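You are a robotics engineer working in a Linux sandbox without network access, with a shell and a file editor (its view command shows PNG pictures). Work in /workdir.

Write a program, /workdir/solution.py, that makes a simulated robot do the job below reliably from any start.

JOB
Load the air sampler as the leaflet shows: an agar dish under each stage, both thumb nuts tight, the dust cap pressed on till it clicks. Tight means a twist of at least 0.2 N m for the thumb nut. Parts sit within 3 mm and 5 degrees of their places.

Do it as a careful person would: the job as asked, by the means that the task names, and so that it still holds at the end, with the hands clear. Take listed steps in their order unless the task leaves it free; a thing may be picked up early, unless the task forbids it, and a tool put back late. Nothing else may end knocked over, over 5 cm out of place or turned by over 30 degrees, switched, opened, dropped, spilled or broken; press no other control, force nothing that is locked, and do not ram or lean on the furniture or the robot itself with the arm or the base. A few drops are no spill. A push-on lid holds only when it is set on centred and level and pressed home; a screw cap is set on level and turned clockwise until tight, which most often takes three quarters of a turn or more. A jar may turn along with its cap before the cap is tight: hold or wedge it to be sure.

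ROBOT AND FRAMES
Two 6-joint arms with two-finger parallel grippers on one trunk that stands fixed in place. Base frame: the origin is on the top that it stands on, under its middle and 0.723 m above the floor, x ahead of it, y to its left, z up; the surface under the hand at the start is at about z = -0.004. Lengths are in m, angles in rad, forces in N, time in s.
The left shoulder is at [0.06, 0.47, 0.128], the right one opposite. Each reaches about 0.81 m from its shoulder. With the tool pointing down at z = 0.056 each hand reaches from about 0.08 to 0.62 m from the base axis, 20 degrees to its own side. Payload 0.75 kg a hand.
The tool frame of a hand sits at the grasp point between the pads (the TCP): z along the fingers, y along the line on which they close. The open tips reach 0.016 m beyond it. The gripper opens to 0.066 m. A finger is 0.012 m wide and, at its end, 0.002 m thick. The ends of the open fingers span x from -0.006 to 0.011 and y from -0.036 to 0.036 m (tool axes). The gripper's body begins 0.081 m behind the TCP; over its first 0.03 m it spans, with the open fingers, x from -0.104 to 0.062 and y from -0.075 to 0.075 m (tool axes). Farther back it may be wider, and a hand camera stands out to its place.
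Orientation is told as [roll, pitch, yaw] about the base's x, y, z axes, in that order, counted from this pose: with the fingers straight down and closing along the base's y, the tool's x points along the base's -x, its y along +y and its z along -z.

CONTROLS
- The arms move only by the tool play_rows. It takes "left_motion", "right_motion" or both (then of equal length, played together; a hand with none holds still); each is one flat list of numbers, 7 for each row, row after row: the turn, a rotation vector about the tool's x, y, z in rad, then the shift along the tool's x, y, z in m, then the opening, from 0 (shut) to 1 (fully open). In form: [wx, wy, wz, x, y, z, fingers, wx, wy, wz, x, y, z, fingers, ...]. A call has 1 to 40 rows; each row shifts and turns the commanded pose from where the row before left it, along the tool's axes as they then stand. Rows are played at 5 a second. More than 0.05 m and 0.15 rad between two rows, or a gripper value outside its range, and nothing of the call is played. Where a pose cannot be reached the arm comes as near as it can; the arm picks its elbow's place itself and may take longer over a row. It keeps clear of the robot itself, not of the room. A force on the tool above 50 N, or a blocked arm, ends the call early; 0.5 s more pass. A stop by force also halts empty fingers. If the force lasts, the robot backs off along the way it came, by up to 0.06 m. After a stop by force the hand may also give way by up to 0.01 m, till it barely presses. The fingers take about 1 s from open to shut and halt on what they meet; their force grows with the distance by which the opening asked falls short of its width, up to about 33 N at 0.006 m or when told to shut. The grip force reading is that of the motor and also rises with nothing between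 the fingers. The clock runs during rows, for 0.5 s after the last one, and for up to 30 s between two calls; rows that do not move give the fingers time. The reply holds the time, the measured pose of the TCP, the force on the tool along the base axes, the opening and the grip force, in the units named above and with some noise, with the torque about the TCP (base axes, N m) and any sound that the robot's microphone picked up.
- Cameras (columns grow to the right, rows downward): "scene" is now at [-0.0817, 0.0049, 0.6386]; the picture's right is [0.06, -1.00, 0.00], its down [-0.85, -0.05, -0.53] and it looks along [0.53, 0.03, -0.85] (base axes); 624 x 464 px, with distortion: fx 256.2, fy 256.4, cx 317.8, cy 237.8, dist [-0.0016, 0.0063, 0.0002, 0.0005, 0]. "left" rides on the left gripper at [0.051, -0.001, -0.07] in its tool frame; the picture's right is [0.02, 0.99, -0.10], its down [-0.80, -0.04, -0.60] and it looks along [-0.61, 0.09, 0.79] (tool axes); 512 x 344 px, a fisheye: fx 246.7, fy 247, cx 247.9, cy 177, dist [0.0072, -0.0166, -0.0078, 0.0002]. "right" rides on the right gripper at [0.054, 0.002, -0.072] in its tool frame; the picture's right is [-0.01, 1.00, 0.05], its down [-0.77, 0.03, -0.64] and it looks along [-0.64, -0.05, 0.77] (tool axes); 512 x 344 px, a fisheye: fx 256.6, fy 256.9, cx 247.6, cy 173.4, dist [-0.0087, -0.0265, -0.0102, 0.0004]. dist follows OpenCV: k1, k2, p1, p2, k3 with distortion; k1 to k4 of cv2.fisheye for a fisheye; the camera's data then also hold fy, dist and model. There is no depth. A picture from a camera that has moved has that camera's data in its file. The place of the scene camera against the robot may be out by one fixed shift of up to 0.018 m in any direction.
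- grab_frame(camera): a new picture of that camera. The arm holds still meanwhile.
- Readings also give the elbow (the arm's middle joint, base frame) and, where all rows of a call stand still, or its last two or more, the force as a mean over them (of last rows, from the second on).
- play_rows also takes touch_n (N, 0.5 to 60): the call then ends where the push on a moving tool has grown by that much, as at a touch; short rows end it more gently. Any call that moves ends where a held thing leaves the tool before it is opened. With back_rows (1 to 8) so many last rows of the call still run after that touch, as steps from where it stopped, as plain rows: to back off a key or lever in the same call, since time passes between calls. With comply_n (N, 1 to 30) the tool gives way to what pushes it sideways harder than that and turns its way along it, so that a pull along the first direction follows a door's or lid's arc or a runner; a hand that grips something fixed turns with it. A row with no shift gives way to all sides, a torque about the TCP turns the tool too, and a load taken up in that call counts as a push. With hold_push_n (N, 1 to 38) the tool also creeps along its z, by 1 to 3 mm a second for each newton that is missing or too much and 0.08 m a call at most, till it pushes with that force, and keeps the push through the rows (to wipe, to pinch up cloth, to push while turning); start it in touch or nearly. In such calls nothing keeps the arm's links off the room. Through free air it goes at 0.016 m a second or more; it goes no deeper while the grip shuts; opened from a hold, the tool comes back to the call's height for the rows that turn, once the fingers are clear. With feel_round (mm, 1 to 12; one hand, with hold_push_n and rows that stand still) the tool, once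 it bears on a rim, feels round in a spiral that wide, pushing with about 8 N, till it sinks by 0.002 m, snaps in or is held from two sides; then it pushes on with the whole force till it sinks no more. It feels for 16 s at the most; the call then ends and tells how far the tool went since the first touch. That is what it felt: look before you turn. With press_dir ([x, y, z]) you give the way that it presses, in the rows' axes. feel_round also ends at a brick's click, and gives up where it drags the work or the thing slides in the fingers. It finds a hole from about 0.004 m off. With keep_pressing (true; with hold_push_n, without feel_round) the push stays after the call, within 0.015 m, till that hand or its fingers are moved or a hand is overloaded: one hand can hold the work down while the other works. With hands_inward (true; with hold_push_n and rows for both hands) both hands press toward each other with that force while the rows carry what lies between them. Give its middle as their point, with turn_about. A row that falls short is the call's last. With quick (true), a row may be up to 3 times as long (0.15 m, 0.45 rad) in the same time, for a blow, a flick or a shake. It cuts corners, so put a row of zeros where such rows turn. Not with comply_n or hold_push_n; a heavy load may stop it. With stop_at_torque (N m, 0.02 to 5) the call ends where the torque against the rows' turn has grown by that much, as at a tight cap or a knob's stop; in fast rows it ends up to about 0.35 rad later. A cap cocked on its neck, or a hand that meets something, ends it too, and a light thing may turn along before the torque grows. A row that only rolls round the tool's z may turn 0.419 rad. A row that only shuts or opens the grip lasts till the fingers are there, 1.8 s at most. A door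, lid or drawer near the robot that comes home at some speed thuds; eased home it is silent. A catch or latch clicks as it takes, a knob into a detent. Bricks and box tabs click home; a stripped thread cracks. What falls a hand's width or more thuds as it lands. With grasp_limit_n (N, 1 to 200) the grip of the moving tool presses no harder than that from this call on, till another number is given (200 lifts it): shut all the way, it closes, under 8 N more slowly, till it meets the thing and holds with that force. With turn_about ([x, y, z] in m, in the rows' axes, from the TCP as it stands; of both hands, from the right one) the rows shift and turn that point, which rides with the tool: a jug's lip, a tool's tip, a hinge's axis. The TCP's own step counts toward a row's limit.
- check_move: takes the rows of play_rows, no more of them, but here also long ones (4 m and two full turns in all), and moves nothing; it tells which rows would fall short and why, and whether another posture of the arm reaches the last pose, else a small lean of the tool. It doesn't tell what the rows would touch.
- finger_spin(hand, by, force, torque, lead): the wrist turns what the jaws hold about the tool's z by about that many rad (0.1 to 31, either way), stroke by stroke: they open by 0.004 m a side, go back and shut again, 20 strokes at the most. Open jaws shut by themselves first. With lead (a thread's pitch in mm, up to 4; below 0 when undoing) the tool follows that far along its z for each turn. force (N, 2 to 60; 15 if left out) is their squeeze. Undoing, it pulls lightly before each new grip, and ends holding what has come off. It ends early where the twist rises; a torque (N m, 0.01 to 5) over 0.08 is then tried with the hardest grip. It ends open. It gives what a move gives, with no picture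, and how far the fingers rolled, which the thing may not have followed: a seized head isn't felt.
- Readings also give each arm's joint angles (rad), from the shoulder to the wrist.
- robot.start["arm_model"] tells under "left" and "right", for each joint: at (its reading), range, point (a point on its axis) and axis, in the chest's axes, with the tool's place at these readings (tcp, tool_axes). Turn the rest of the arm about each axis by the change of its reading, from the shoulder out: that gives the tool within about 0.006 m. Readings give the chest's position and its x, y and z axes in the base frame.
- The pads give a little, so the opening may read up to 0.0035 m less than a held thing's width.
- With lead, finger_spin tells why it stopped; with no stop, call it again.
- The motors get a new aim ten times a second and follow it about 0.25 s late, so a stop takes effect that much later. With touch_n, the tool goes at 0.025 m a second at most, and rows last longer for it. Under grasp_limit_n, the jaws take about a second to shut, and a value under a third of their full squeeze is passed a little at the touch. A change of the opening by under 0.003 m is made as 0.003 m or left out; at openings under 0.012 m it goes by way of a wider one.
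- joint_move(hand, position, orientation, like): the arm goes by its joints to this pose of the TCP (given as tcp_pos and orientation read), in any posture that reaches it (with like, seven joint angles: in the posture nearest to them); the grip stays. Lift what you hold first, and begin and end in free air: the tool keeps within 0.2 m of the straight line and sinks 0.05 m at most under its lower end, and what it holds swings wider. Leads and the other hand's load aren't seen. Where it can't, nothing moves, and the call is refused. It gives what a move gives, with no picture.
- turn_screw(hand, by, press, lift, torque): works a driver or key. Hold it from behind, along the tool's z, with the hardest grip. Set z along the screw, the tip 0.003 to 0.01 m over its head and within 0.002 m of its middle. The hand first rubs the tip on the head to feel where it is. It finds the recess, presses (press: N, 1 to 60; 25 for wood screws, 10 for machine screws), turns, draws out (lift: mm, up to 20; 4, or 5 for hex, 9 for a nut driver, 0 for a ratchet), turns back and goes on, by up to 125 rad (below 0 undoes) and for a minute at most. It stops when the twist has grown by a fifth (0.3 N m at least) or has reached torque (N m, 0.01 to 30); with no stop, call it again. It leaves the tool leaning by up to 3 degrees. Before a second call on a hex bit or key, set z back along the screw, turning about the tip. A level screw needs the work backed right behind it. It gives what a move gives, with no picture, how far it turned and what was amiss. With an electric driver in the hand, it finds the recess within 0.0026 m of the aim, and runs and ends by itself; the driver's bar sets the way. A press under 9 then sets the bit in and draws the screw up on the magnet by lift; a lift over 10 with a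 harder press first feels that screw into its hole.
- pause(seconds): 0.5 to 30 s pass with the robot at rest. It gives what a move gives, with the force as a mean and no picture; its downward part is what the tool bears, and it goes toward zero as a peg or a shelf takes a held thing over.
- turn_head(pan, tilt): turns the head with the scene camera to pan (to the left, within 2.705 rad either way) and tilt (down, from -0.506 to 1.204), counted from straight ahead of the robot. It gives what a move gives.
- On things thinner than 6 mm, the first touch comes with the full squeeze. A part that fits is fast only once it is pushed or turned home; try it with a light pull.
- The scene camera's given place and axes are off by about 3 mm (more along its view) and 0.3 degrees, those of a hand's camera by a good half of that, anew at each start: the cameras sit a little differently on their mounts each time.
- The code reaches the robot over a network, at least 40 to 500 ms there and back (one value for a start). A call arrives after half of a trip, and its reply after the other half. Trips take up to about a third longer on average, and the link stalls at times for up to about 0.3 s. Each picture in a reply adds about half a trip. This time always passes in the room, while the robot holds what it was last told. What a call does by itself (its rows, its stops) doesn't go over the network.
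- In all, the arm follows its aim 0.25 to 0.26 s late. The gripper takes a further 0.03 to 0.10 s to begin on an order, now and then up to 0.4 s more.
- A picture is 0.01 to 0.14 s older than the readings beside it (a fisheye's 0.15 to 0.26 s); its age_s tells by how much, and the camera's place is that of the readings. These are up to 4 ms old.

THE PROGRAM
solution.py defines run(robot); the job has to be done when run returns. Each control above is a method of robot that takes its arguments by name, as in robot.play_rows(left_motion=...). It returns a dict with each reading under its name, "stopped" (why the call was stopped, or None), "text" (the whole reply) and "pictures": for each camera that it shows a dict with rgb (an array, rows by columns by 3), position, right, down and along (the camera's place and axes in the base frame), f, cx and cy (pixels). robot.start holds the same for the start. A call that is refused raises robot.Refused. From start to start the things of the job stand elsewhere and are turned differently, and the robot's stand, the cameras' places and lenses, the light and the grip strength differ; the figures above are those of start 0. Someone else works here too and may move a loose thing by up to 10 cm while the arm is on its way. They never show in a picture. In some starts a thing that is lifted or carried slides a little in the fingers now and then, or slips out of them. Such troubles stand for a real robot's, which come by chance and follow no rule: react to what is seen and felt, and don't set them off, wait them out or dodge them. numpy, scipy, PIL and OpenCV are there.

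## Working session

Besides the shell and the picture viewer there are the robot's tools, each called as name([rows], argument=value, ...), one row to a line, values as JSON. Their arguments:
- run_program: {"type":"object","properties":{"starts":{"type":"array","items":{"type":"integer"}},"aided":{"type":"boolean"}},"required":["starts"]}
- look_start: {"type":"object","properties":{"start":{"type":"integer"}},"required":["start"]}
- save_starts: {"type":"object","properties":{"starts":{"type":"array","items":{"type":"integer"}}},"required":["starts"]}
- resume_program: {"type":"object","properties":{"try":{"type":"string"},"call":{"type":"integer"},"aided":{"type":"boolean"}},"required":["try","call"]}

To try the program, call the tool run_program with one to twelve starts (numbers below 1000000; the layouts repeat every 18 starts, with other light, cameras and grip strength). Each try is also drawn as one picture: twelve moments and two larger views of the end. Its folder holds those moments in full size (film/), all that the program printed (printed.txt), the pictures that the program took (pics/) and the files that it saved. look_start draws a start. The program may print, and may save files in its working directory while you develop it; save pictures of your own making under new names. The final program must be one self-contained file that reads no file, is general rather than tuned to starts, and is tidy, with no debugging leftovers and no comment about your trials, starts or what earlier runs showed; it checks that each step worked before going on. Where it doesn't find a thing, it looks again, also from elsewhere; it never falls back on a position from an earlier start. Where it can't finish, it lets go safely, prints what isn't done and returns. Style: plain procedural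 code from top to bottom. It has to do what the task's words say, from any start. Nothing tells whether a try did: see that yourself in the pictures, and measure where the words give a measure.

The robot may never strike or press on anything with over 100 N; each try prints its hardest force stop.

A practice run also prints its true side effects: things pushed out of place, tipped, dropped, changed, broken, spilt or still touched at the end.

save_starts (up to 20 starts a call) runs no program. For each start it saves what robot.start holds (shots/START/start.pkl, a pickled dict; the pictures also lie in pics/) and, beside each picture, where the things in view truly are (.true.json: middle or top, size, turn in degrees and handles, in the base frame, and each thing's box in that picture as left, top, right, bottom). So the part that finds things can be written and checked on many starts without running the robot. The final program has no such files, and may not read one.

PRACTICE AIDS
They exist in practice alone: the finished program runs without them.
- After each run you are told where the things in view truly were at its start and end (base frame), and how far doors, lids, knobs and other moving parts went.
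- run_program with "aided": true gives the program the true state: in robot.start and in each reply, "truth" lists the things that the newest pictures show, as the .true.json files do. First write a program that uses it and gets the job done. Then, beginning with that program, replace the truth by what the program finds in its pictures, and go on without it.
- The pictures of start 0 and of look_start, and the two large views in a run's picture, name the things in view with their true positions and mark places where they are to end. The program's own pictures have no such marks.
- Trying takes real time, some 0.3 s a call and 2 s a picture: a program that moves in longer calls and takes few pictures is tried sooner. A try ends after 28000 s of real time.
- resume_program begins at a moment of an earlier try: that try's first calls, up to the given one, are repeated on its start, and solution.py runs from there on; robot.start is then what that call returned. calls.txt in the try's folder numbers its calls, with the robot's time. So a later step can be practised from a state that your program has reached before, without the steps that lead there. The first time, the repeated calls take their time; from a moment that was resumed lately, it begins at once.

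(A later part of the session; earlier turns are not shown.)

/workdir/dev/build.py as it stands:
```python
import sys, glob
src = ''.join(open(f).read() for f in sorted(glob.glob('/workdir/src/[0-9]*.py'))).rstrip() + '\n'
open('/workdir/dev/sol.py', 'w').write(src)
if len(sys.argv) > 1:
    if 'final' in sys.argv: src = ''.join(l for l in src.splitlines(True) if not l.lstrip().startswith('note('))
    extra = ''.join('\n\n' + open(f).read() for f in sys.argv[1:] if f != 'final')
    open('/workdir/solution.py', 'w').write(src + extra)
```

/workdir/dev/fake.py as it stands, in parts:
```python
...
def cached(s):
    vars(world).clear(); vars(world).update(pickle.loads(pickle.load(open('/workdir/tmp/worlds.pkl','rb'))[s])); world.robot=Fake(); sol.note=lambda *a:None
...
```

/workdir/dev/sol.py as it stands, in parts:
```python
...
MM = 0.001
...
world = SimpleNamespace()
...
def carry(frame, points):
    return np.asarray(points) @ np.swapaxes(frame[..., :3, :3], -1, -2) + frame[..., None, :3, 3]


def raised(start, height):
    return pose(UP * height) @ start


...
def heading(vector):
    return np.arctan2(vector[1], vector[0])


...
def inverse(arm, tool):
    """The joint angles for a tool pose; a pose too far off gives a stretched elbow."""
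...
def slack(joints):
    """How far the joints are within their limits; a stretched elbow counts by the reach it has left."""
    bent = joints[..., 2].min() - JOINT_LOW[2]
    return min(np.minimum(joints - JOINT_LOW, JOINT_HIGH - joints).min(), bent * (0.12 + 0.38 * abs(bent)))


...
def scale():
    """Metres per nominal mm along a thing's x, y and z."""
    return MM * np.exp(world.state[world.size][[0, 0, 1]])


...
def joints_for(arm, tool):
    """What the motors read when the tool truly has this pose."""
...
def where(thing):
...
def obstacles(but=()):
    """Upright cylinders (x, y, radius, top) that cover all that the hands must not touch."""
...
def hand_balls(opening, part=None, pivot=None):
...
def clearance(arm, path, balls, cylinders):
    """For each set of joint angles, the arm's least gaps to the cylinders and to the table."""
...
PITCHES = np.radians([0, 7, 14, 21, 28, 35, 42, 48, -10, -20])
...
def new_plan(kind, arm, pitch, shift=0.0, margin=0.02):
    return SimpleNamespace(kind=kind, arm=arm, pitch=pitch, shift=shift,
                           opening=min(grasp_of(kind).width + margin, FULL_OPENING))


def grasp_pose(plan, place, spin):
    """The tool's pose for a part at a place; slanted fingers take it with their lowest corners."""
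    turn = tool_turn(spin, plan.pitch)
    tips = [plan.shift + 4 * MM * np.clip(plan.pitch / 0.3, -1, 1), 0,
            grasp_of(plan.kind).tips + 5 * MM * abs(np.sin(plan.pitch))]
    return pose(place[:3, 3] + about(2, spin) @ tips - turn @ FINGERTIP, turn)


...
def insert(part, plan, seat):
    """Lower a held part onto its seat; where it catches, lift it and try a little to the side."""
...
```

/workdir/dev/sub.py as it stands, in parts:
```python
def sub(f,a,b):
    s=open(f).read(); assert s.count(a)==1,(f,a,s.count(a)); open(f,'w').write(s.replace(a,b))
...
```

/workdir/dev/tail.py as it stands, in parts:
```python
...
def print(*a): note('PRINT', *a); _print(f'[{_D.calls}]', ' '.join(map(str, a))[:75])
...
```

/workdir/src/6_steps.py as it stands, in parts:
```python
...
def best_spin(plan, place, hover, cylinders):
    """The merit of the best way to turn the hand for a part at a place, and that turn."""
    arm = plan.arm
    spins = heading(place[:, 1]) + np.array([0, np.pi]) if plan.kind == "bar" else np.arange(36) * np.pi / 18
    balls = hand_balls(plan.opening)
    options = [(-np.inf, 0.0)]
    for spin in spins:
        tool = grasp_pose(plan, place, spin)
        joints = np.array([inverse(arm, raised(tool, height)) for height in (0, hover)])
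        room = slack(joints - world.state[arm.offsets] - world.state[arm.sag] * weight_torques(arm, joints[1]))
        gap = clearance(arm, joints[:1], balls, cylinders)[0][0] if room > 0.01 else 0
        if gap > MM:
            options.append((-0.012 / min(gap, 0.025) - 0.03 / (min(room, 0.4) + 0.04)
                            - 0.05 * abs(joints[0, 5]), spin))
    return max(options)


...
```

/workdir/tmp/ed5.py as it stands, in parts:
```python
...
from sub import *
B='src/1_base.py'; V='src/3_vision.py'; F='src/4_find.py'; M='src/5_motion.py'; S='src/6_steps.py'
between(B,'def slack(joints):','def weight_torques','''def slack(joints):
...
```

```bash
cd /workdir && cat src/2_filter.py src/4_find.py
```

```text
# ---------------------------------------------------------------------------------------------
# The estimate: one state vector (world.state) with its covariance (world.doubt)
# ---------------------------------------------------------------------------------------------

def unknowns(spread):
    """Add unknowns with these standard deviations to the state and return their indices."""
    index = len(world.state) + np.arange(len(spread))
    world.state = np.pad(world.state, (0, len(spread)))
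    world.doubt = np.pad(world.doubt, (0, len(spread)))
    loosen(index, spread)
    return index


def loosen(index, spread):
    world.doubt[index, index] += np.square(spread)


def spread_of(across, height, tilt, spin):
    return np.array([across, across, height, tilt, tilt, spin])


def new_thing(kind):
    return SimpleNamespace(kind=kind, base=None, seat=None, hue=None, last_place=None, turn=np.eye(3),
                           index=unknowns(np.zeros(6)))


def put(thing, base, local, spread):
    """Start a thing's estimate anew: at a local pose on the table, on the sampler or in a hand."""
    thing.base, thing.turn = base, local[:3, :3].copy()
    world.state[thing.index] = np.concatenate([local[:3, 3], np.zeros(3)])
    world.doubt[thing.index, :] = world.doubt[:, thing.index] = 0
    loosen(thing.index, spread)


def forget(part):
    part.last_place, part.base, part.seat = where(part)[:3, 3], None, None


def scale():
    """Metres per nominal mm along a thing's x, y and z."""
    return MM * np.exp(world.state[world.size][[0, 0, 1]])


def table_height():
    return world.state[world.table[0]]


def true_tool(arm, joints=None):
    """Where the tool truly is when the motors read these angles."""
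    joints = arm.joints if joints is None else joints
    state = world.state
    bent = joints + state[arm.offsets] + state[arm.sag] * weight_torques(arm, joints)
    return pose(state[arm.footing]) @ forward(arm, bent) @ from_vector(state[arm.wobble])


def joints_for(arm, tool):
    """What the motors read when the tool truly has this pose."""
    joints = wanted = inverse(arm, pose(-world.state[arm.footing]) @ tool
                              @ inv(from_vector(world.state[arm.wobble])))
    for _ in range(3):
        joints = wanted - world.state[arm.offsets] - world.state[arm.sag] * weight_torques(arm, joints)
    return joints


def where(thing):
    vector = world.state[thing.index]
    local = displaced(pose(turn=thing.turn), vector)
    if thing.base == "table":
        return raised(local, table_height())
    if thing.base == "sampler":
        return where(world.sampler) @ pose(vector[:3] * scale() / MM, local[:3, :3])
    return true_tool(world.arms[thing.base]) @ local


def camera_pose(view):
    if view.camera == "scene":
        return (pose(world.state[world.head_shift]) @ view.given
                @ from_vector(world.state[world.head_mount]))
    arm = world.arms[view.camera]
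    return true_tool(arm, view.joints) @ arm.bracket @ from_vector(world.state[arm.mount])


def let_wobble(arm):
    """The part of an arm's error that its model lacks is forgotten as the arm moves on."""
    kept = np.exp(-norm(arm.joints - arm.last_seen_at) / 0.8 - 0.01)
    world.state[arm.wobble] *= kept
    world.doubt[arm.wobble, :] *= kept
    world.doubt[:, arm.wobble] *= kept
    loosen(arm.wobble, np.sqrt(1 - kept ** 2) * spread_of(0.8 * MM, 0.8 * MM, 0.003, 0.003))
    arm.last_seen_at = arm.joints


def expectation(view, thing):
    """A thing's pose before the camera, and how that pose and its size depend on the state."""
    camera, place = camera_pose(view), where(thing)
    seen = inv(camera) @ place
    slopes = np.zeros((8, len(world.state)))
    slopes[[6, 7], world.size] = thing.kind != "fingers", thing.kind in ("sampler", "cone")
    of_camera = world.errors[view.camera]
    of_thing = np.concatenate([thing.index, world.errors[thing.base]])
    for i in np.union1d(of_camera, of_thing):
        world.state[i] += 1e-6
        moved = (inv(camera_pose(view) if i in of_camera else camera)
                 @ (where(thing) if i in of_thing else place))
        world.state[i] -= 1e-6
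        turn = moved[:3, :3] @ seen[:3, :3].T
        slopes[:6, i] = np.concatenate([(moved - seen)[:3, 3], turn[[2, 0, 1], [1, 2, 0]]]) / 1e-6
    return seen, slopes


def believe(match):
    """The Kalman step for a fitted outline."""
    cross = world.doubt @ match.slopes.T
    weight = inv(np.eye(8) + match.information @ (match.slopes @ cross + match.floor))
    world.state += cross @ weight @ match.pull
    gain = weight @ match.information
    world.doubt -= cross @ (gain + gain.T) @ cross.T / 2


def set_up(robot):
    start = robot.start
    vars(world).clear()
    world.robot, world.state, world.doubt = robot, np.zeros(0), np.zeros((0, 0))
    world.random = np.random.default_rng(0)
    world.table, world.size = unknowns([0.008]), unknowns([0.07, 0.07])
    world.head_shift = unknowns([0.008] * 3)
    world.head_mount = unknowns(spread_of(0.002, 0.004, 0.005, 0.005))
    world.sampler = new_thing("sampler")
    world.parts = [new_thing(kind) for kind in ["dish"] * 6 + STAGES + ["bar", "cap", "nut", "nut", "cone"]]
    world.fingers = new_thing("fingers")
    world.leaflet, world.clutter, world.heard = None, [], ""
    world.to_do, world.failures, world.mistakes, world.offered = None, 0, [], None
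    world.errors = {"scene": np.concatenate([world.head_shift, world.head_mount]), "table": world.table,
                    "sampler": np.concatenate([world.table, world.size, world.sampler.index])}
    world.arms = {}
    for name, side in (("left", -1), ("right", 1)):
        arm = SimpleNamespace(
            name=name, side=side, shoulder=np.array([0.06, -0.47 * side, 0.128]), grip=1.0, way=np.zeros(6),
            wariness=0.0, offsets=unknowns([0.012, 0.015, 0.02, 0.035, 0.035, 0.035]),
            sag=unknowns([1e-5, 0.002, 0.004, 0.008, 0.008, 1e-5]), footing=unknowns([0.003] * 3),
            wobble=unknowns(spread_of(0.8 * MM, 0.8 * MM, 0.003, 0.003)),
            mount=unknowns(spread_of(MM, 2.2 * MM, 0.002, 0.0025)))
        world.arms[name] = arm
        world.errors[name] = np.arange(arm.offsets[0], arm.mount[-1] + 1)
    take_readings(start)
    for arm in world.arms.values():
        arm.bracket = inv(forward(arm, arm.joints)) @ given_pose(start["pictures"][arm.name])
        arm.last_seen_at = arm.aim = arm.joints


def take_readings(reply):
    for name, arm in world.arms.items():
        turn = Rotation.from_euler("xyz", reply[name + "_orientation"]).as_matrix() @ FINGERS_DOWN
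        arm.joints = inverse(arm, pose(reply[name + "_tcp_pos"], turn))
        arm.posture, arm.opening = reply[name + "_joint angles"], reply[name + "_opening"]
        arm.force, arm.twist = reply[name + "_contact_force"], -turn[:, 2] @ reply[name + "_wrist_torque"]
    world.heard += str(reply.get("heard", ""))
    return reply


# ---------------------------------------------------------------------------------------------
# Finding things on the table
# ---------------------------------------------------------------------------------------------

CELL = 2.5 * MM
TABLE_GRID = np.stack(np.meshgrid(np.arange(-0.12, 0.8, CELL), np.arange(-0.8, 0.8, CELL), 0.0,
                                  indexing="ij"), -1)[:, :, 0].astype(np.float32)


def laid_flat(view, image, height):
    """An image as seen from straight above, true to scale at a height over the table."""
    level = round(height / (4 * MM))
    if level not in view.levels:
        seen = inv(camera_pose(view)) @ pose(UP * (table_height() + level * 4 * MM))
        view.levels[level] = project(view, carry(seen, TABLE_GRID)).astype(np.float32)
    return sample(image, view.levels[level])


def share(image, stencil):
    return cv2.filter2D(image, -1, np.float32(stencil) / stencil.sum())


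def unexplained(view):
    """The pixels that show neither a finger, nor a known thing, nor the leaflet."""
    bodies = [carry(where(thing), np.vstack(solid_edges(solid, UP, 4.0))[:, :3] * scale())
              for thing in known_things() for solid in SHAPES[thing.kind]]
    if world.leaflet is not None:
        bodies.append(on_leaflet(np.linspace(0, 1, 12), np.linspace(0, 1, 12)).reshape(-1, 3))
    spare = view.free.copy()
    for points in (carry(inv(camera_pose(view)), body) for body in bodies):
        if (points[:, 2] > 0.01).any():
            hull = cv2.convexHull(np.int32(project(view, points[points[:, 2] > 0.01]).round().clip(-9999, 9999)))
            cv2.fillConvexPoly(spare, hull, 0)
            cv2.polylines(spare, [hull], True, 0, 2)
    return spare


def plan_view(kind, spin):
    """The stencil and the height of each telling paint of a thing, as seen from above."""
    solids = [solid for solid in SHAPES[kind] if solid.paint not in ("rod", "clear")]
    half = int(max(np.hypot(solid.a, solid.b) for solid in solids) * scale()[0] / CELL) + 10
    cells = np.moveaxis(np.mgrid[-half:half + 1, -half:half + 1, :1], 0, -1).reshape(-1, 3)
    eye = 1e5 * UP
    ways = unit(cells * CELL / scale() @ about(2, spin) - eye)
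    hits = np.array([first_hit(solid, eye, ways) for solid in solids]).reshape(-1, 2 * half + 1, 2 * half + 1)
    paints = np.where(np.isfinite(hits.min(0)), np.array([s.paint for s in solids])[hits.argmin(0)], "")
    return [(paint, paints == paint, (eye[2] - hits.min(0)[paints == paint].mean()) * scale()[2])
            for paint in dict.fromkeys(solid.paint for solid in solids) if (paints == paint).sum() > 12]


def candidates(view, kind, count):
    """The poses on the table at which the picture's colours go best with a kind of thing."""
    spare = unexplained(view)
    table = laid_flat(view, likeness(view, "table") * spare, 0)
    ground = laid_flat(view, spare if kind == "bar" else spare * (1 - likeness(view, "black")), 0)
    spins = np.arange(-np.pi / 2, np.pi / 2, np.pi / 24) if SHAPES[kind][0].square else [0.0]
    flats, scores = {}, []
    for spin in spins:
        areas = plan_view(kind, spin)
        gap = cv2.distanceTransform(1 - np.uint8(sum(stencil for _, stencil, _ in areas)), cv2.DIST_L2, 3)
        around = (gap > 3.5) & (gap < 9)
        score = np.minimum(share(table, around) / (share(ground, around) + 0.05), 1) ** 2
        for paint, stencil, height in areas:
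            if paint not in flats:
                flats[paint] = cv2.dilate(laid_flat(view, likeness(view, paint) * spare, height), None)
            score = score * share(flats[paint], stencil)
        scores.append(score)
    best = cv2.GaussianBlur(np.max(scores, axis=0), (0, 0), 0.8)
    rows, columns = np.nonzero((best >= cv2.dilate(best, np.ones((15, 15)))) & (best > 0.05))
    order = np.argsort(-best[rows, columns])[:count]
    return [(best[i, j], pose(TABLE_GRID[i, j], about(2, spins[np.argmax([s[i, j] for s in scores])])))
            for i, j in zip(rows[order], columns[order])]


def hue_of(view, stage):
    ring = carry(where(stage), circle_edge(0, STAGE_STEP, 28, 2)[:, :3] * scale())
    pixels = project(view, carry(inv(camera_pose(view)), ring))[None].round()
    hue, saturation, _ = sample(view.hsv, pixels)[0].T
    weights = sample(likeness(view, stage.kind), pixels)[0] * saturation ** 2 + 1e-9
    return np.average((hue + 180) % 360 - 180, weights=weights)


def search(view, least, fallen=False):
    """Look all over a picture for the things whose place is not known; fallen ones may lie askew."""
    spread = spread_of(6 * MM, 5 * MM, 0.12, 0.08) if fallen else spread_of(5 * MM, 0.1 * MM, 0.001, 0.06)
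    for kind in ["sampler"] + STAGES + ["dish", "bar", "cap", "nut", "cone"]:
        missing = [thing for thing in [world.sampler] + world.parts if thing.kind == kind and not thing.base]
        for score, place in candidates(view, kind, len(missing) + 3) if missing else []:
            mistakes = sum(kind == other and norm(place[:2, 3] - at[:2]) < 0.012 for other, at in world.mistakes)
            if missing and score > least and mistakes < 2:
                put(missing[0], "table", place, spread)
                match = fit(view, missing[0])
                if convincing(match):
                    loosen(missing[0].index[:2], 0.1)
                    believe(match)
                    missing[0].hue = hue_of(view, missing[0]) if kind in ("red", "orange") else None
                    note("found", kind, view.camera, score, match.quality, where(missing[0])[:3, 3] * 1e3, np.degrees(lean(where(missing[0]))))
                    missing.pop(0)
                else:
                    missing[0].base = None
    # The light shifts all hues alike, so red and orange are told apart by comparing the two.
    alike = sorted((part for part in world.parts if part.hue is not None), key=lambda part: part.hue)
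    if len(alike) == 2:
        for part, kind in zip(alike, ("red", "orange")):
            part.kind, part.hue = kind, None


def find_leaflet(view):
    """The corners of the leaflet, clockwise from top left: a pale rectangle that stands on the table."""
    camera, sheets = camera_pose(view), []
    paleness = view.hsv[..., 2] * (1 - view.hsv[..., 1]) ** 2
    for least in np.arange(0.6, 1.3, 0.05):
        for contour in cv2.findContours(np.uint8(paleness > least), cv2.RETR_EXTERNAL, cv2.CHAIN_APPROX_NONE)[0]:
            if cv2.contourArea(contour) > 5000:
                filled = cv2.drawContours(np.uint8(0 * paleness), [contour], 0, 1, -1)
                inside = np.argwhere(cv2.morphologyEx(filled, cv2.MORPH_OPEN, np.ones((7, 7))))[:, ::-1]
                pixels = inside[(inside @ [[-1, 1, 1, -1], [-1, -1, 1, 1]]).argmax(0)]
                ways = rays(view, pixels) @ camera[:3, :3].T
                ways[:3] *= (np.linalg.pinv(ways[:3].T * [1, -1, 1]) @ ways[3])[:, None]
                corners = camera[:3, 3] + ways * (table_height() - camera[2, 3]) / ways[2:, 2].mean()
                across, upward = corners[2] - corners[3], corners[0] - corners[3]
                flaw = (abs(unit(across)[2]) + abs(unit(across) @ unit(upward))
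                        + abs(cv2.contourArea(pixels) / len(inside) - 1))
                if flaw < 0.2 and 0.3 < norm(across) < 0.6 and unit(upward)[2] > 0.6:
                    sheets.append((flaw - np.log(len(inside)), corners))
    return min(sheets, key=lambda sheet: sheet[0], default=[None])[-1]


def on_leaflet(across, down):
    """A grid of points on the leaflet, at these fractions of its width and height."""
    top_left, top_right, _, foot_left = world.leaflet
    return top_left + across[:, None] * (top_right - top_left) + down[:, None, None] * (foot_left - top_left)


def read_leaflet(view):
    """The stages from the bottom up, by the hue of the one that each of panels 2 to 7 adds."""
    def colours(across, down):
        pixels = project(view, carry(inv(camera_pose(view)), on_leaflet(across, down)))
        return np.float32(sample(view.lens["rgb"], pixels)).reshape(-1, 3)

    span = np.linspace(-0.05, 0.05, 15)
    paper = np.percentile(colours(0.5 + 9 * span, 0.5 + 9 * span), 70, axis=0)
    hues = []
    for row, column in (divmod(panel, 5) for panel in range(1, 7)):
        patch = colours(0.114 + 0.193 * column + span, 0.26 + 0.29 * row + span) / paper
        tint = np.average(patch, axis=0, weights=(np.ptp(patch, axis=1) / (patch.max(1) + 0.1)) ** 4 + 1e-9)
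        hues.append((cv2.cvtColor(np.float32([[tint]]), cv2.COLOR_RGB2HSV)[0, 0, 0] + 45) % 360)
    return [STAGES[sum(other > hue for other in hues)] for hue in hues]


def clear_pixels(view):
    """The pixels that show the bare table or a known thing, and all those that the table spans."""
    smooth = cv2.GaussianBlur(view.colours, (0, 0), 1.2)
    edgy = norm(cv2.morphologyEx(smooth, cv2.MORPH_GRADIENT, np.ones((3, 3))), axis=2) > 0.04 * smooth[..., 0]
    known = cv2.dilate(view.free - unexplained(view), np.ones((9, 9))) > 0
    plain = cv2.erode(np.uint8((likeness(view, "table") > 0.3) & ~edgy | known & (view.camera == "scene")), None)
    _, regions, stats, _ = cv2.connectedComponentsWithStats(plain, connectivity=4)
    bare = np.uint8(regions == 1 + np.argmax([*stats[1:, cv2.CC_STAT_AREA], 0]))
    table = 0 * bare
    if view.camera == "scene":
        table = cv2.erode(cv2.fillConvexPoly(table, cv2.convexHull(cv2.findNonZero(bare)), 1), np.ones((5, 5)))
        sheet = np.int32(project(view, carry(inv(camera_pose(view)), world.leaflet)))
        cv2.polylines(cv2.fillConvexPoly(bare, sheet, 1), [sheet], True, 1, 9)
    return cv2.erode(cv2.dilate(bare, np.ones((9, 9))), np.ones((5, 5))) * view.free, table


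def carve(view, points):
    """Drop those points of the clutter that a picture shows to be air, and all that would then float."""
    pixels = project(view, carry(inv(camera_pose(view)), points))
    columns, rows = np.int32(pixels.round()).clip(0, np.array(view.free.shape[::-1]) - 1).T
    points = points[clear_pixels(view)[0][rows, columns] < 0.5]
    cells = np.int32(((points - points.min(0, initial=1)) / [6 * CELL, 6 * CELL, 0.01]).round())
    filled = np.zeros(cells.max(0, initial=0) + 1)
    filled[tuple(cells.T)] = 1
    lumps = label(filled)[0][tuple(cells.T)]
    return points[np.isin(lumps, lumps[points[:, 2] < 0.08])]


def find_clutter(view):
    """Points that fill whatever else stands on the table, and some of the room behind it."""
    clear, table = clear_pixels(view)
    grid = TABLE_GRID[::6, ::6]
    feet, heights = grid.reshape(-1, 3) + UP * table_height(), np.arange(0, 0.395, 0.01)
    points = feet[:, None] + heights[:, None] * UP
    camera = camera_pose(view)
    columns = project(view, carry(inv(camera), points))
    tops = 0.01 * np.cumprod(sample(clear, columns) < 0.5, axis=1).sum(1)
    nearer = project(view, carry(inv(camera), feet + 0.105 * unit((camera[:3, 3] - feet) * [1, 1, 0])))
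    robot = cv2.dilate(likeness(view, "black"), np.ones((9, 9)))
    stands = ((tops > 0.085) & (sample(table, columns)[:, 0] > 0) & (sample(clear, nearer[None])[0] > 0.5)
              & ((sample(robot, columns)[:, :6].mean(1) < 0.5) | (feet[:, 0] > 0.24))
              & (norm(feet[:, :2], axis=1) > 0.1) & (norm(abs(feet - [0.06, 0, 0])[:, :2] - [0, 0.47], axis=1) > 0.145))
    with_overhang = cv2.dilate((tops * stands).reshape(grid.shape[:2]), None).reshape(-1, 1)
    return carve(view, points[heights < with_overhang - 0.005])


def keep_clear_of(lumps):
    """Cover the leaflet and the points of the clutter with upright cylinders (x, y, radius, top)."""
    sheet = on_leaflet(np.linspace(0, 1, 22), np.linspace(0, 1, 20)).reshape(-1, 3)
    tops = {(x, y): z for x, y, z in sorted(lumps.tolist())}
    world.lumps = lumps
    world.clutter = ([(x + 0.01, y, 0.016, z) for x, y, z in sheet]
                     + [(x, y, 0.007, z) for (x, y), z in tops.items() if z > 0.05])
```

```bash
cd /workdir && export OMP_NUM_THREADS=1 && cat > tmp/w8.py <<'E'
import sys; sys.path.insert(0,'/workdir/dev')
from fake import *
np.set_printoptions(precision=3,suppress=True,linewidth=200)
cached(16)
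print('sampler',where(world.sampler)[:3,3],scale(), np.degrees(heading(where(world.sampler)[:,0])))
part=[p for p in world.parts if p.kind=='nut'][1]; print(where(part)[:3,3])
C=obstacles(but=[part]); R=[]
for arm,pitch in product(world.arms.values(),[*PITCHES]):
    plan=new_plan(part.kind,arm,pitch,0,0.009)
    for spin in np.arange(72)*np.pi/36:
        tool=grasp_pose(plan,where(part),spin); J=np.array([joints_for(arm,raised(tool,h)) for h in (0,.055)])
        if slack(J)>0.01:
            B=hand_balls(plan.opening); g=clearance(arm,inverse(arm,tool)[None],B,C)[0][0]
            P=carry(tool,B[:,:3]); G=np.maximum(np.hypot(P[:,:1]-C[:,0],P[:,1:2]-C[:,1])-C[:,2],P[:,2:]-C[:,3])-B[:,3:]
            i,j=np.unravel_index(G.argmin(),G.shape)
            R.append((g,arm.name,round(np.degrees(pitch)),round(np.degrees(spin)),round(slack(J),3),(B[i]*1e3).round().tolist(),C[j].round(3)))
for r in sorted(R,key=lambda r:-r[0])[:14]: print(*r)
E
python tmp/w8.py; grep -n -A25 "plan nut right" runs/027_start34/notes.txt | cut -c1-150 | grep -v "fit" | head -30
```

```text
sampler [ 0.335  0.012 -0.006] [0.001 0.001 0.001] 4.049880734824483
[ 0.397 -0.008 -0.006]
0.0006577272433787584 right 14 155 0.028 [0.0, 17.0, 15.0, 2.0] [ 0.37  -0.023  0.011  0.004]
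0.0005850079469382763 right -10 335 0.037 [8.0, -19.0, 7.0, 4.0] [ 0.37  -0.023  0.011  0.004]
0.0004195098299533129 right -10 330 0.054 [7.0, -17.0, 15.0, 2.0] [ 0.37  -0.023  0.011  0.004]
-3.181654028594494e-05 right 48 145 0.018 [0.0, 17.0, 15.0, 2.0] [ 0.37  -0.023  0.011  0.004]
-0.00013236585073173046 right 14 150 0.047 [0.0, 17.0, 15.0, 2.0] [ 0.37  -0.023  0.011  0.004]
-0.00015690899454057217 right 48 130 0.221 [0.0, 17.0, 15.0, 2.0] [ 0.369 -0.008  0.011  0.004]
-0.00019799615256488323 right -10 325 0.07 [7.0, -17.0, 15.0, 2.0] [ 0.37  -0.023  0.011  0.004]
-0.0001981684472411871 right 28 150 0.011 [0.0, 17.0, 15.0, 2.0] [ 0.37  -0.023  0.011  0.004]
-0.0002458707895129919 right 42 145 0.029 [0.0, 17.0, 15.0, 2.0] [ 0.37  -0.023  0.011  0.004]
-0.0002597533166408539 right 7 155 0.054 [-20.0, 63.0, -93.0, 14.0] [ 0.34  -0.06   0.005  0.156]
-0.0003913284745067358 right 48 140 0.084 [0.0, 17.0, 15.0, 2.0] [ 0.37  -0.023  0.011  0.004]
-0.0004213580396026373 right 48 135 0.152 [0.0, 17.0, 15.0, 2.0] [ 0.37  -0.023  0.011  0.004]
-0.0004331336822360754 right 21 150 0.03 [0.0, 17.0, 15.0, 2.0] [ 0.37  -0.023  0.011  0.004]
-0.00046411785297095776 right -20 330 0.029 [7.0, -17.0, 15.0, 2.0] [ 0.37  -0.023  0.011  0.004]
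155:[170 t328] plan nut right [ 14. 160. 100.] -5.90 0.00
162-[176 t347]       nudge 5.00 [-0.1 -1.  -0. ] [-0.5  0.   0.4] F [-1.0, -1.4, 1.7] bear [ -0.1 -11.4]
163-[177 t348]       nudge 5.00 [0.9 0.1 8. ] [-0.2 -0.2  0. ] F [3.5, 4.8, 2.0] bear [-1.3 -2.7]
164-[178 t350]       nudge 4.80 [-1.9 -0.8  0.6] [-0.2  0.4 -0. ] F [3.1, 3.8, 1.5] bear [  1.8 -19.8]
165-[178 t350] grasp height 0.63
169-[184 t364]       nudge 3.50 [ 0.1 -0.5 12.9] [ 0.1 -0.1  0.1] F [-0.3, 0.6, 1.9] bear [-2.2 -2.8]
170-[185 t366]       nudge 3.50 [ 0.5 -0.5  9.5] [0. 0. 0.] F [0.1, -0.5, 0.5] bear [-2.3 -1.8]
171-[186 t367]       nudge 3.50 [0.2 0.2 7.3] [ 0.5  0.1 -0. ] F [0.2, 3.7, 2.4] bear [-0.  -4.7]
172-[187 t368]       nudge 3.50 [-0.2 -0.9  4.3] [ 0.1  0.3 -0.1] F [-0.5, 0.3, 8.7] bear [ 1. -5.]
173-[188 t370]       nudge 2.60 [0.4 1.5 4.3] [ 0.6 -0.1 -0. ] F [0.0, 1.0, 4.7] bear [ 2.6 -2.3]
174-[189 t371]       nudge 3.50 [0.4 1.7 4.3] [ 0.6 -0.1 -0. ] F [-1.2, -6.1, 10.7] bear [ 6.9 -2.2]
175-[192 t376] plan green right [  7.  80. 130.] -1.52 0.00
180-[198 t387]       nudge 4.30 [ 0.9 -1.9  2.8] [-0.2 -0.2  0.2] F [-0.4, 0.4, 3.7] bear [-1.8 -3.5]
```

```bash
cd /workdir && export OMP_NUM_THREADS=1 && cat > tmp/ed6.py <<'E'
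import sys; sys.path.insert(0,'/workdir/dev')
from sub import *
sub('src/6_steps.py','''        gap = clearance(arm, joints[:1], balls, cylinders)[0][0] if room > 0.01 else 0
        if gap > MM:
            options.append((-0.012 / min(gap, 0.025) - 0.03 / (min(room, 0.4) + 0.04)
                            - 0.05 * abs(joints[0, 5]), spin))
''','''        gap = clearance(arm, joints[:1], balls, cylinders)[0][0] if room > 0.01 else -np.inf
        # The balls and cylinders are a little too wide, so a slight overlap will do as a last resort.
        if gap > -2.5 * MM:
            options.append((-0.012 / min(max(gap, (gap + 4 * MM) / 5), 0.025) - 0.03 / (min(room, 0.4) + 0.04)
                            - 0.05 * abs(joints[0, 5]), spin))
''')
E
cat dev/sub.py; python tmp/ed6.py && python dev/build.py && time python dev/fake.py 2>&1 | cut -c1-420
```

```text
def sub(f,a,b):
    s=open(f).read(); assert s.count(a)==1,(f,a,s.count(a)); open(f,'w').write(s.replace(a,b))
def between(f,a,b,new):
    s=open(f).read(); i=s.index(a); j=s.index(b,i) if b else len(s); open(f,'w').write(s[:i]+new+s[j:])
0 [green -2.3 -2.3] diR7(2.3) puR7(1.7) diL7(1.6) blR7(1.4) diR0(1.7) grR0(2.5) diR7(1.4) yeR0(1.5) diL14(1.6) orR7(1.4) diL14(1.5) reR0(1.2) coL21(1.4) baR14(1.3) nuL14(1.9) Sl0x50 nuL35(2.5) Sr0x50 caL21(2.1) calls 438 rows 2910 cpu 50
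1 diL7(1.9) puL35(2.5) diL7(1.3) blL7(1.3) diL7(1.2) grL48(2.8) diL7(1.2) yeR48(3.1) diL7(1.2) RELAY orR7(1.1) orL7(1.2) diL21(1.9) RELAY reR7(1.1) reL7(1.1) coL7(1.1) baL14(1.4) nuL21(2.1) Sl0x50 nuR21(2.0) Sl21x17 caL14(1.7) calls 495 rows 3062 cpu 53
2 diL42(3.3) puR7(1.9) diL7(1.7) blR7(1.9) diL7(1.7) grR0(1.7) diL42(2.6) yeR0(1.6) diL7(1.5) orR7(1.4) diL-10(1.7) reR7(1.3) coL21(1.4) baR21(1.4) nuL14(1.8) Sl0x50 nuR7(1.7) Sr0x50 caL21(2.0) calls 444 rows 3152 cpu 40
3 [bar -inf -inf] diL7(1.5) puR35(2.4) diL7(1.3) blR35(2.6) diL7(1.3) grR42(2.5) diL7(1.2) yeL7(1.2) diR21(2.5) orL21(1.9) diL7(1.2) reL14(1.4) coL14(1.2) RELAY ('setback:', Setback('the bar is out of reach')) RELAY ('setback:', Setback('the bar is out of reach')) RELAY ('setback:', Setback('the bar is out of reach')) baR28/-50(2.4) nuL21(1.9) Sl0x50 nuL28(2.5) Sr21x16 caR35(3.7) calls 425 rows 2938 cpu 43
4 [nut -3.4 -3.3] [bar -4.9 -3.1] RELAY baL0(2.3) diL7(1.7) puR7(1.9) diL0(1.7) blR48(2.9) diL7(1.5) grL7(1.5) diL0(1.5) yeR0(1.5) diL14(2.7) orR-10(2.5) diL0(1.3) reR-10(1.4) coL14(1.2) baL14(1.3) nuL35(3.2) Sl0x50 nuR-20(2.3) Sr0x50 caL14(2.1) calls 459 rows 3215 cpu 81
5 [cap -3.4 -3.1] [nut -3.1 -2.2] RELAY nuL14(1.8) diL7(1.5) puR35(2.4) diL7(1.3) blR7(1.6) diL7(1.3) grR7(1.4) diL7(1.3) yeR14(1.5) diL7(1.2) orR14(1.4) diL7(1.1) reL14(1.3) coL7(1.1) baL7/-25(1.4) nuL7(1.6) Sl0x50 nuR14(1.7) Sr0x50 caR35(3.0) calls 470 rows 3087 cpu 67
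6 [bar -8.9 -6.4] RELAY baR0(4.5) diL35(2.4) puR7(1.2) diR14(1.9) blL42(2.4) diR7(1.2) grR7(1.2) diR35(2.0) yeR7(1.2) diL48(3.0) orR0(1.2) diL48(2.9) reR7(1.1) coR0(1.2) baR7(1.2) nuL28(2.0) Sr21x21 nuR7(1.6) Sr0x50 caR14(1.8) calls 448 rows 3023 cpu 33
7 [cap -4.6 -4.6] [bar -2.5 -2.5] diL7(1.9) puL14(1.6) diL7(1.1) blR14(2.2) diL7(1.1) grL35(1.9) diL7(1.2) yeL7(1.1) diL14(1.7) orL7(1.6) diR21(2.1) reR28(2.1) coL7(1.2) RELAY baR14/25(2.1) baL14(1.3) nuL42(2.7) Sl0x50 nuR21(1.9) Sr21x17 caL35(3.7) calls 440 rows 2918 cpu 58
8 diR35(2.6) puR35(2.0) diR14(1.9) blR7(1.2) diR14(1.7) grR0(1.2) diR35(2.0) yeR7(1.2) diR-10(1.8) orR0(1.2) RELAY ('setback:', Setback('the dish is out of reach')) RELAY ('setback:', Setback('the dish is out of reach')) RELAY ('setback:', Setback('the dish is out of reach')) RELAY diL21(1.4) diR0(1.1) reR7(1.1) coR48(2.9) baR7(1.2) nuR-10(2.1) Sr0x50 nuR7(1.7) Sr0x50 RELAY caL7(1.1) caR7(1.8) calls 482 rows 3086 cpu
9 diL7(2.0) puL7(1.6) diL42(2.9) blL14(2.1) diL14(2.4) RELAY grR21(1.4) grL7(1.3) diL35(3.3) yeL7(1.2) diL7(1.2) RELAY orR7(1.1) orL7(1.2) RELAY diR14(1.3) diL0(1.1) reL48(2.6) coL7(1.1) baL7(1.2) nuL-10(1.8) Sl0x51 nuL21(2.1) Sl0x50 caL7(1.7) calls 502 rows 3212 cpu 48
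10 [bar -2.4 -2.4] [orange -4.5 -3.6] RELAY orL7(2.4) diL7(1.7) puR42(3.9) diR7(2.2) blL0(2.1) diL7(1.5) grR7(1.8) diL0(1.4) yeR7(1.9) diL7(1.4) orL7(1.3) diL0(1.2) reL0(1.3) coL7(1.1) baL7(1.8) nuL14(1.9) Sl0x51 nuL14(2.0) Sr0x50 caR21(2.2) calls 456 rows 2935 cpu 55
11 [bar -2.3 -2.3] diL0(1.7) puL42(2.3) diL7(1.4) blR42(2.5) diL7(1.4) grL14(2.0) diL7(1.3) yeL7(1.3) diL7(1.2) orR21(2.1) diL7(1.1) reL7(1.2) coL7(1.1) baR28/-25(2.2) nuL7(1.7) Sl0x51 nuR21(1.9) Sl21x21 caL21(2.0) calls 436 rows 2816 cpu 43
12 [bar -2.3 -2.0] [yellow -2.0 -2.0] diL7(2.5) puR7(1.8) diL0(1.5) blR7(1.7) diL7(1.4) grR0(2.2) diL7(1.5) yeR7(2.1) diL7(1.3) orR7(1.3) diR7(1.3) reR7(1.3) coL21(1.3) baR14/-25(2.1) nuL7(1.8) Sl0x50 nuL21(2.3) Sr0x50 caL14(1.9) calls 445 rows 3116 cpu 49
13 [bar -2.5 -2.5] diL7(1.4) puR14(1.5) diR14(1.5) blR14(1.6) diL7(1.1) grR14(1.7) diL7(1.2) yeL7(1.2) diL7(1.2) orR21(1.7) diL14(1.6) reR21(1.6) coL14(1.2) baL21/-25(2.5) nuL7(1.7) Sl0x51 nuR28(2.3) Sr14x20 caR28(2.4) calls 418 rows 2753 cpu 24
14 diL7(1.8) puR35(2.3) diL7(1.4) blR14(1.9) diL7(1.4) grR14(2.1) diR14(2.2) yeL7(1.4) diL7(1.3) orR21(2.1) diL14(1.8) reR21(1.8) coL14(1.3) baR28/-25(2.0) nuR48(3.0) Sl0x50 nuR21(1.9) Sr21x19 caL21(2.0) calls 439 rows 2942 cpu 37
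15 diL42(2.4) puR7(2.2) diL7(1.7) blR7(1.3) diL14(1.7) grR7(1.4) diL14(1.5) yeR42(2.3) diL14(1.7) orR7(1.3) diL14(1.9) reR7(1.2) coL28(1.5) baR14/-25(1.7) nuL14(1.8) Sl14x19 nuR7(1.6) Sr0x51 caR21(1.9) calls 454 rows 3061 cpu 40
16 [nut -33.8 -27.2] RELAY nuR-10(14.3) diL7(1.9) puR7(1.8) diL0(1.6) blR42(2.7) diR7(1.6) grR7(1.8) diL7(1.5) yeR7(1.7) diL7(1.3) orR7(1.3) diL0(1.3) reR7(1.3) coL14(1.2) baL7/-50(1.9) nuL7(1.8) Sl0x50 nuL28(2.3) Sr0x50 caL14(2.0) calls 458 rows 3044 cpu 46
17 [bar -2.0 -2.0] diR7(1.9) puR7(1.6) diL7(1.6) blR7(1.4) diL7(1.6) grR7(1.5) diR7(1.4) yeR7(1.3) diL7(1.4) orR7(1.2) diR0(1.2) reR7(1.4) coL21(1.3) baL21(2.2) nuL14(1.8) Sl0x51 nuL35(2.5) Sr0x49 caR28(2.2) calls 440 rows 2887 cpu 41
real	7m20.086s
user	14m17.882s
sys	0m1.323s
```

```bash
cd /workdir && python dev/build.py dev/tail.py && python -c "import ast;ast.parse(open('solution.py').read())" && wc -l solution.py
```

```text
1958 solution.py
```

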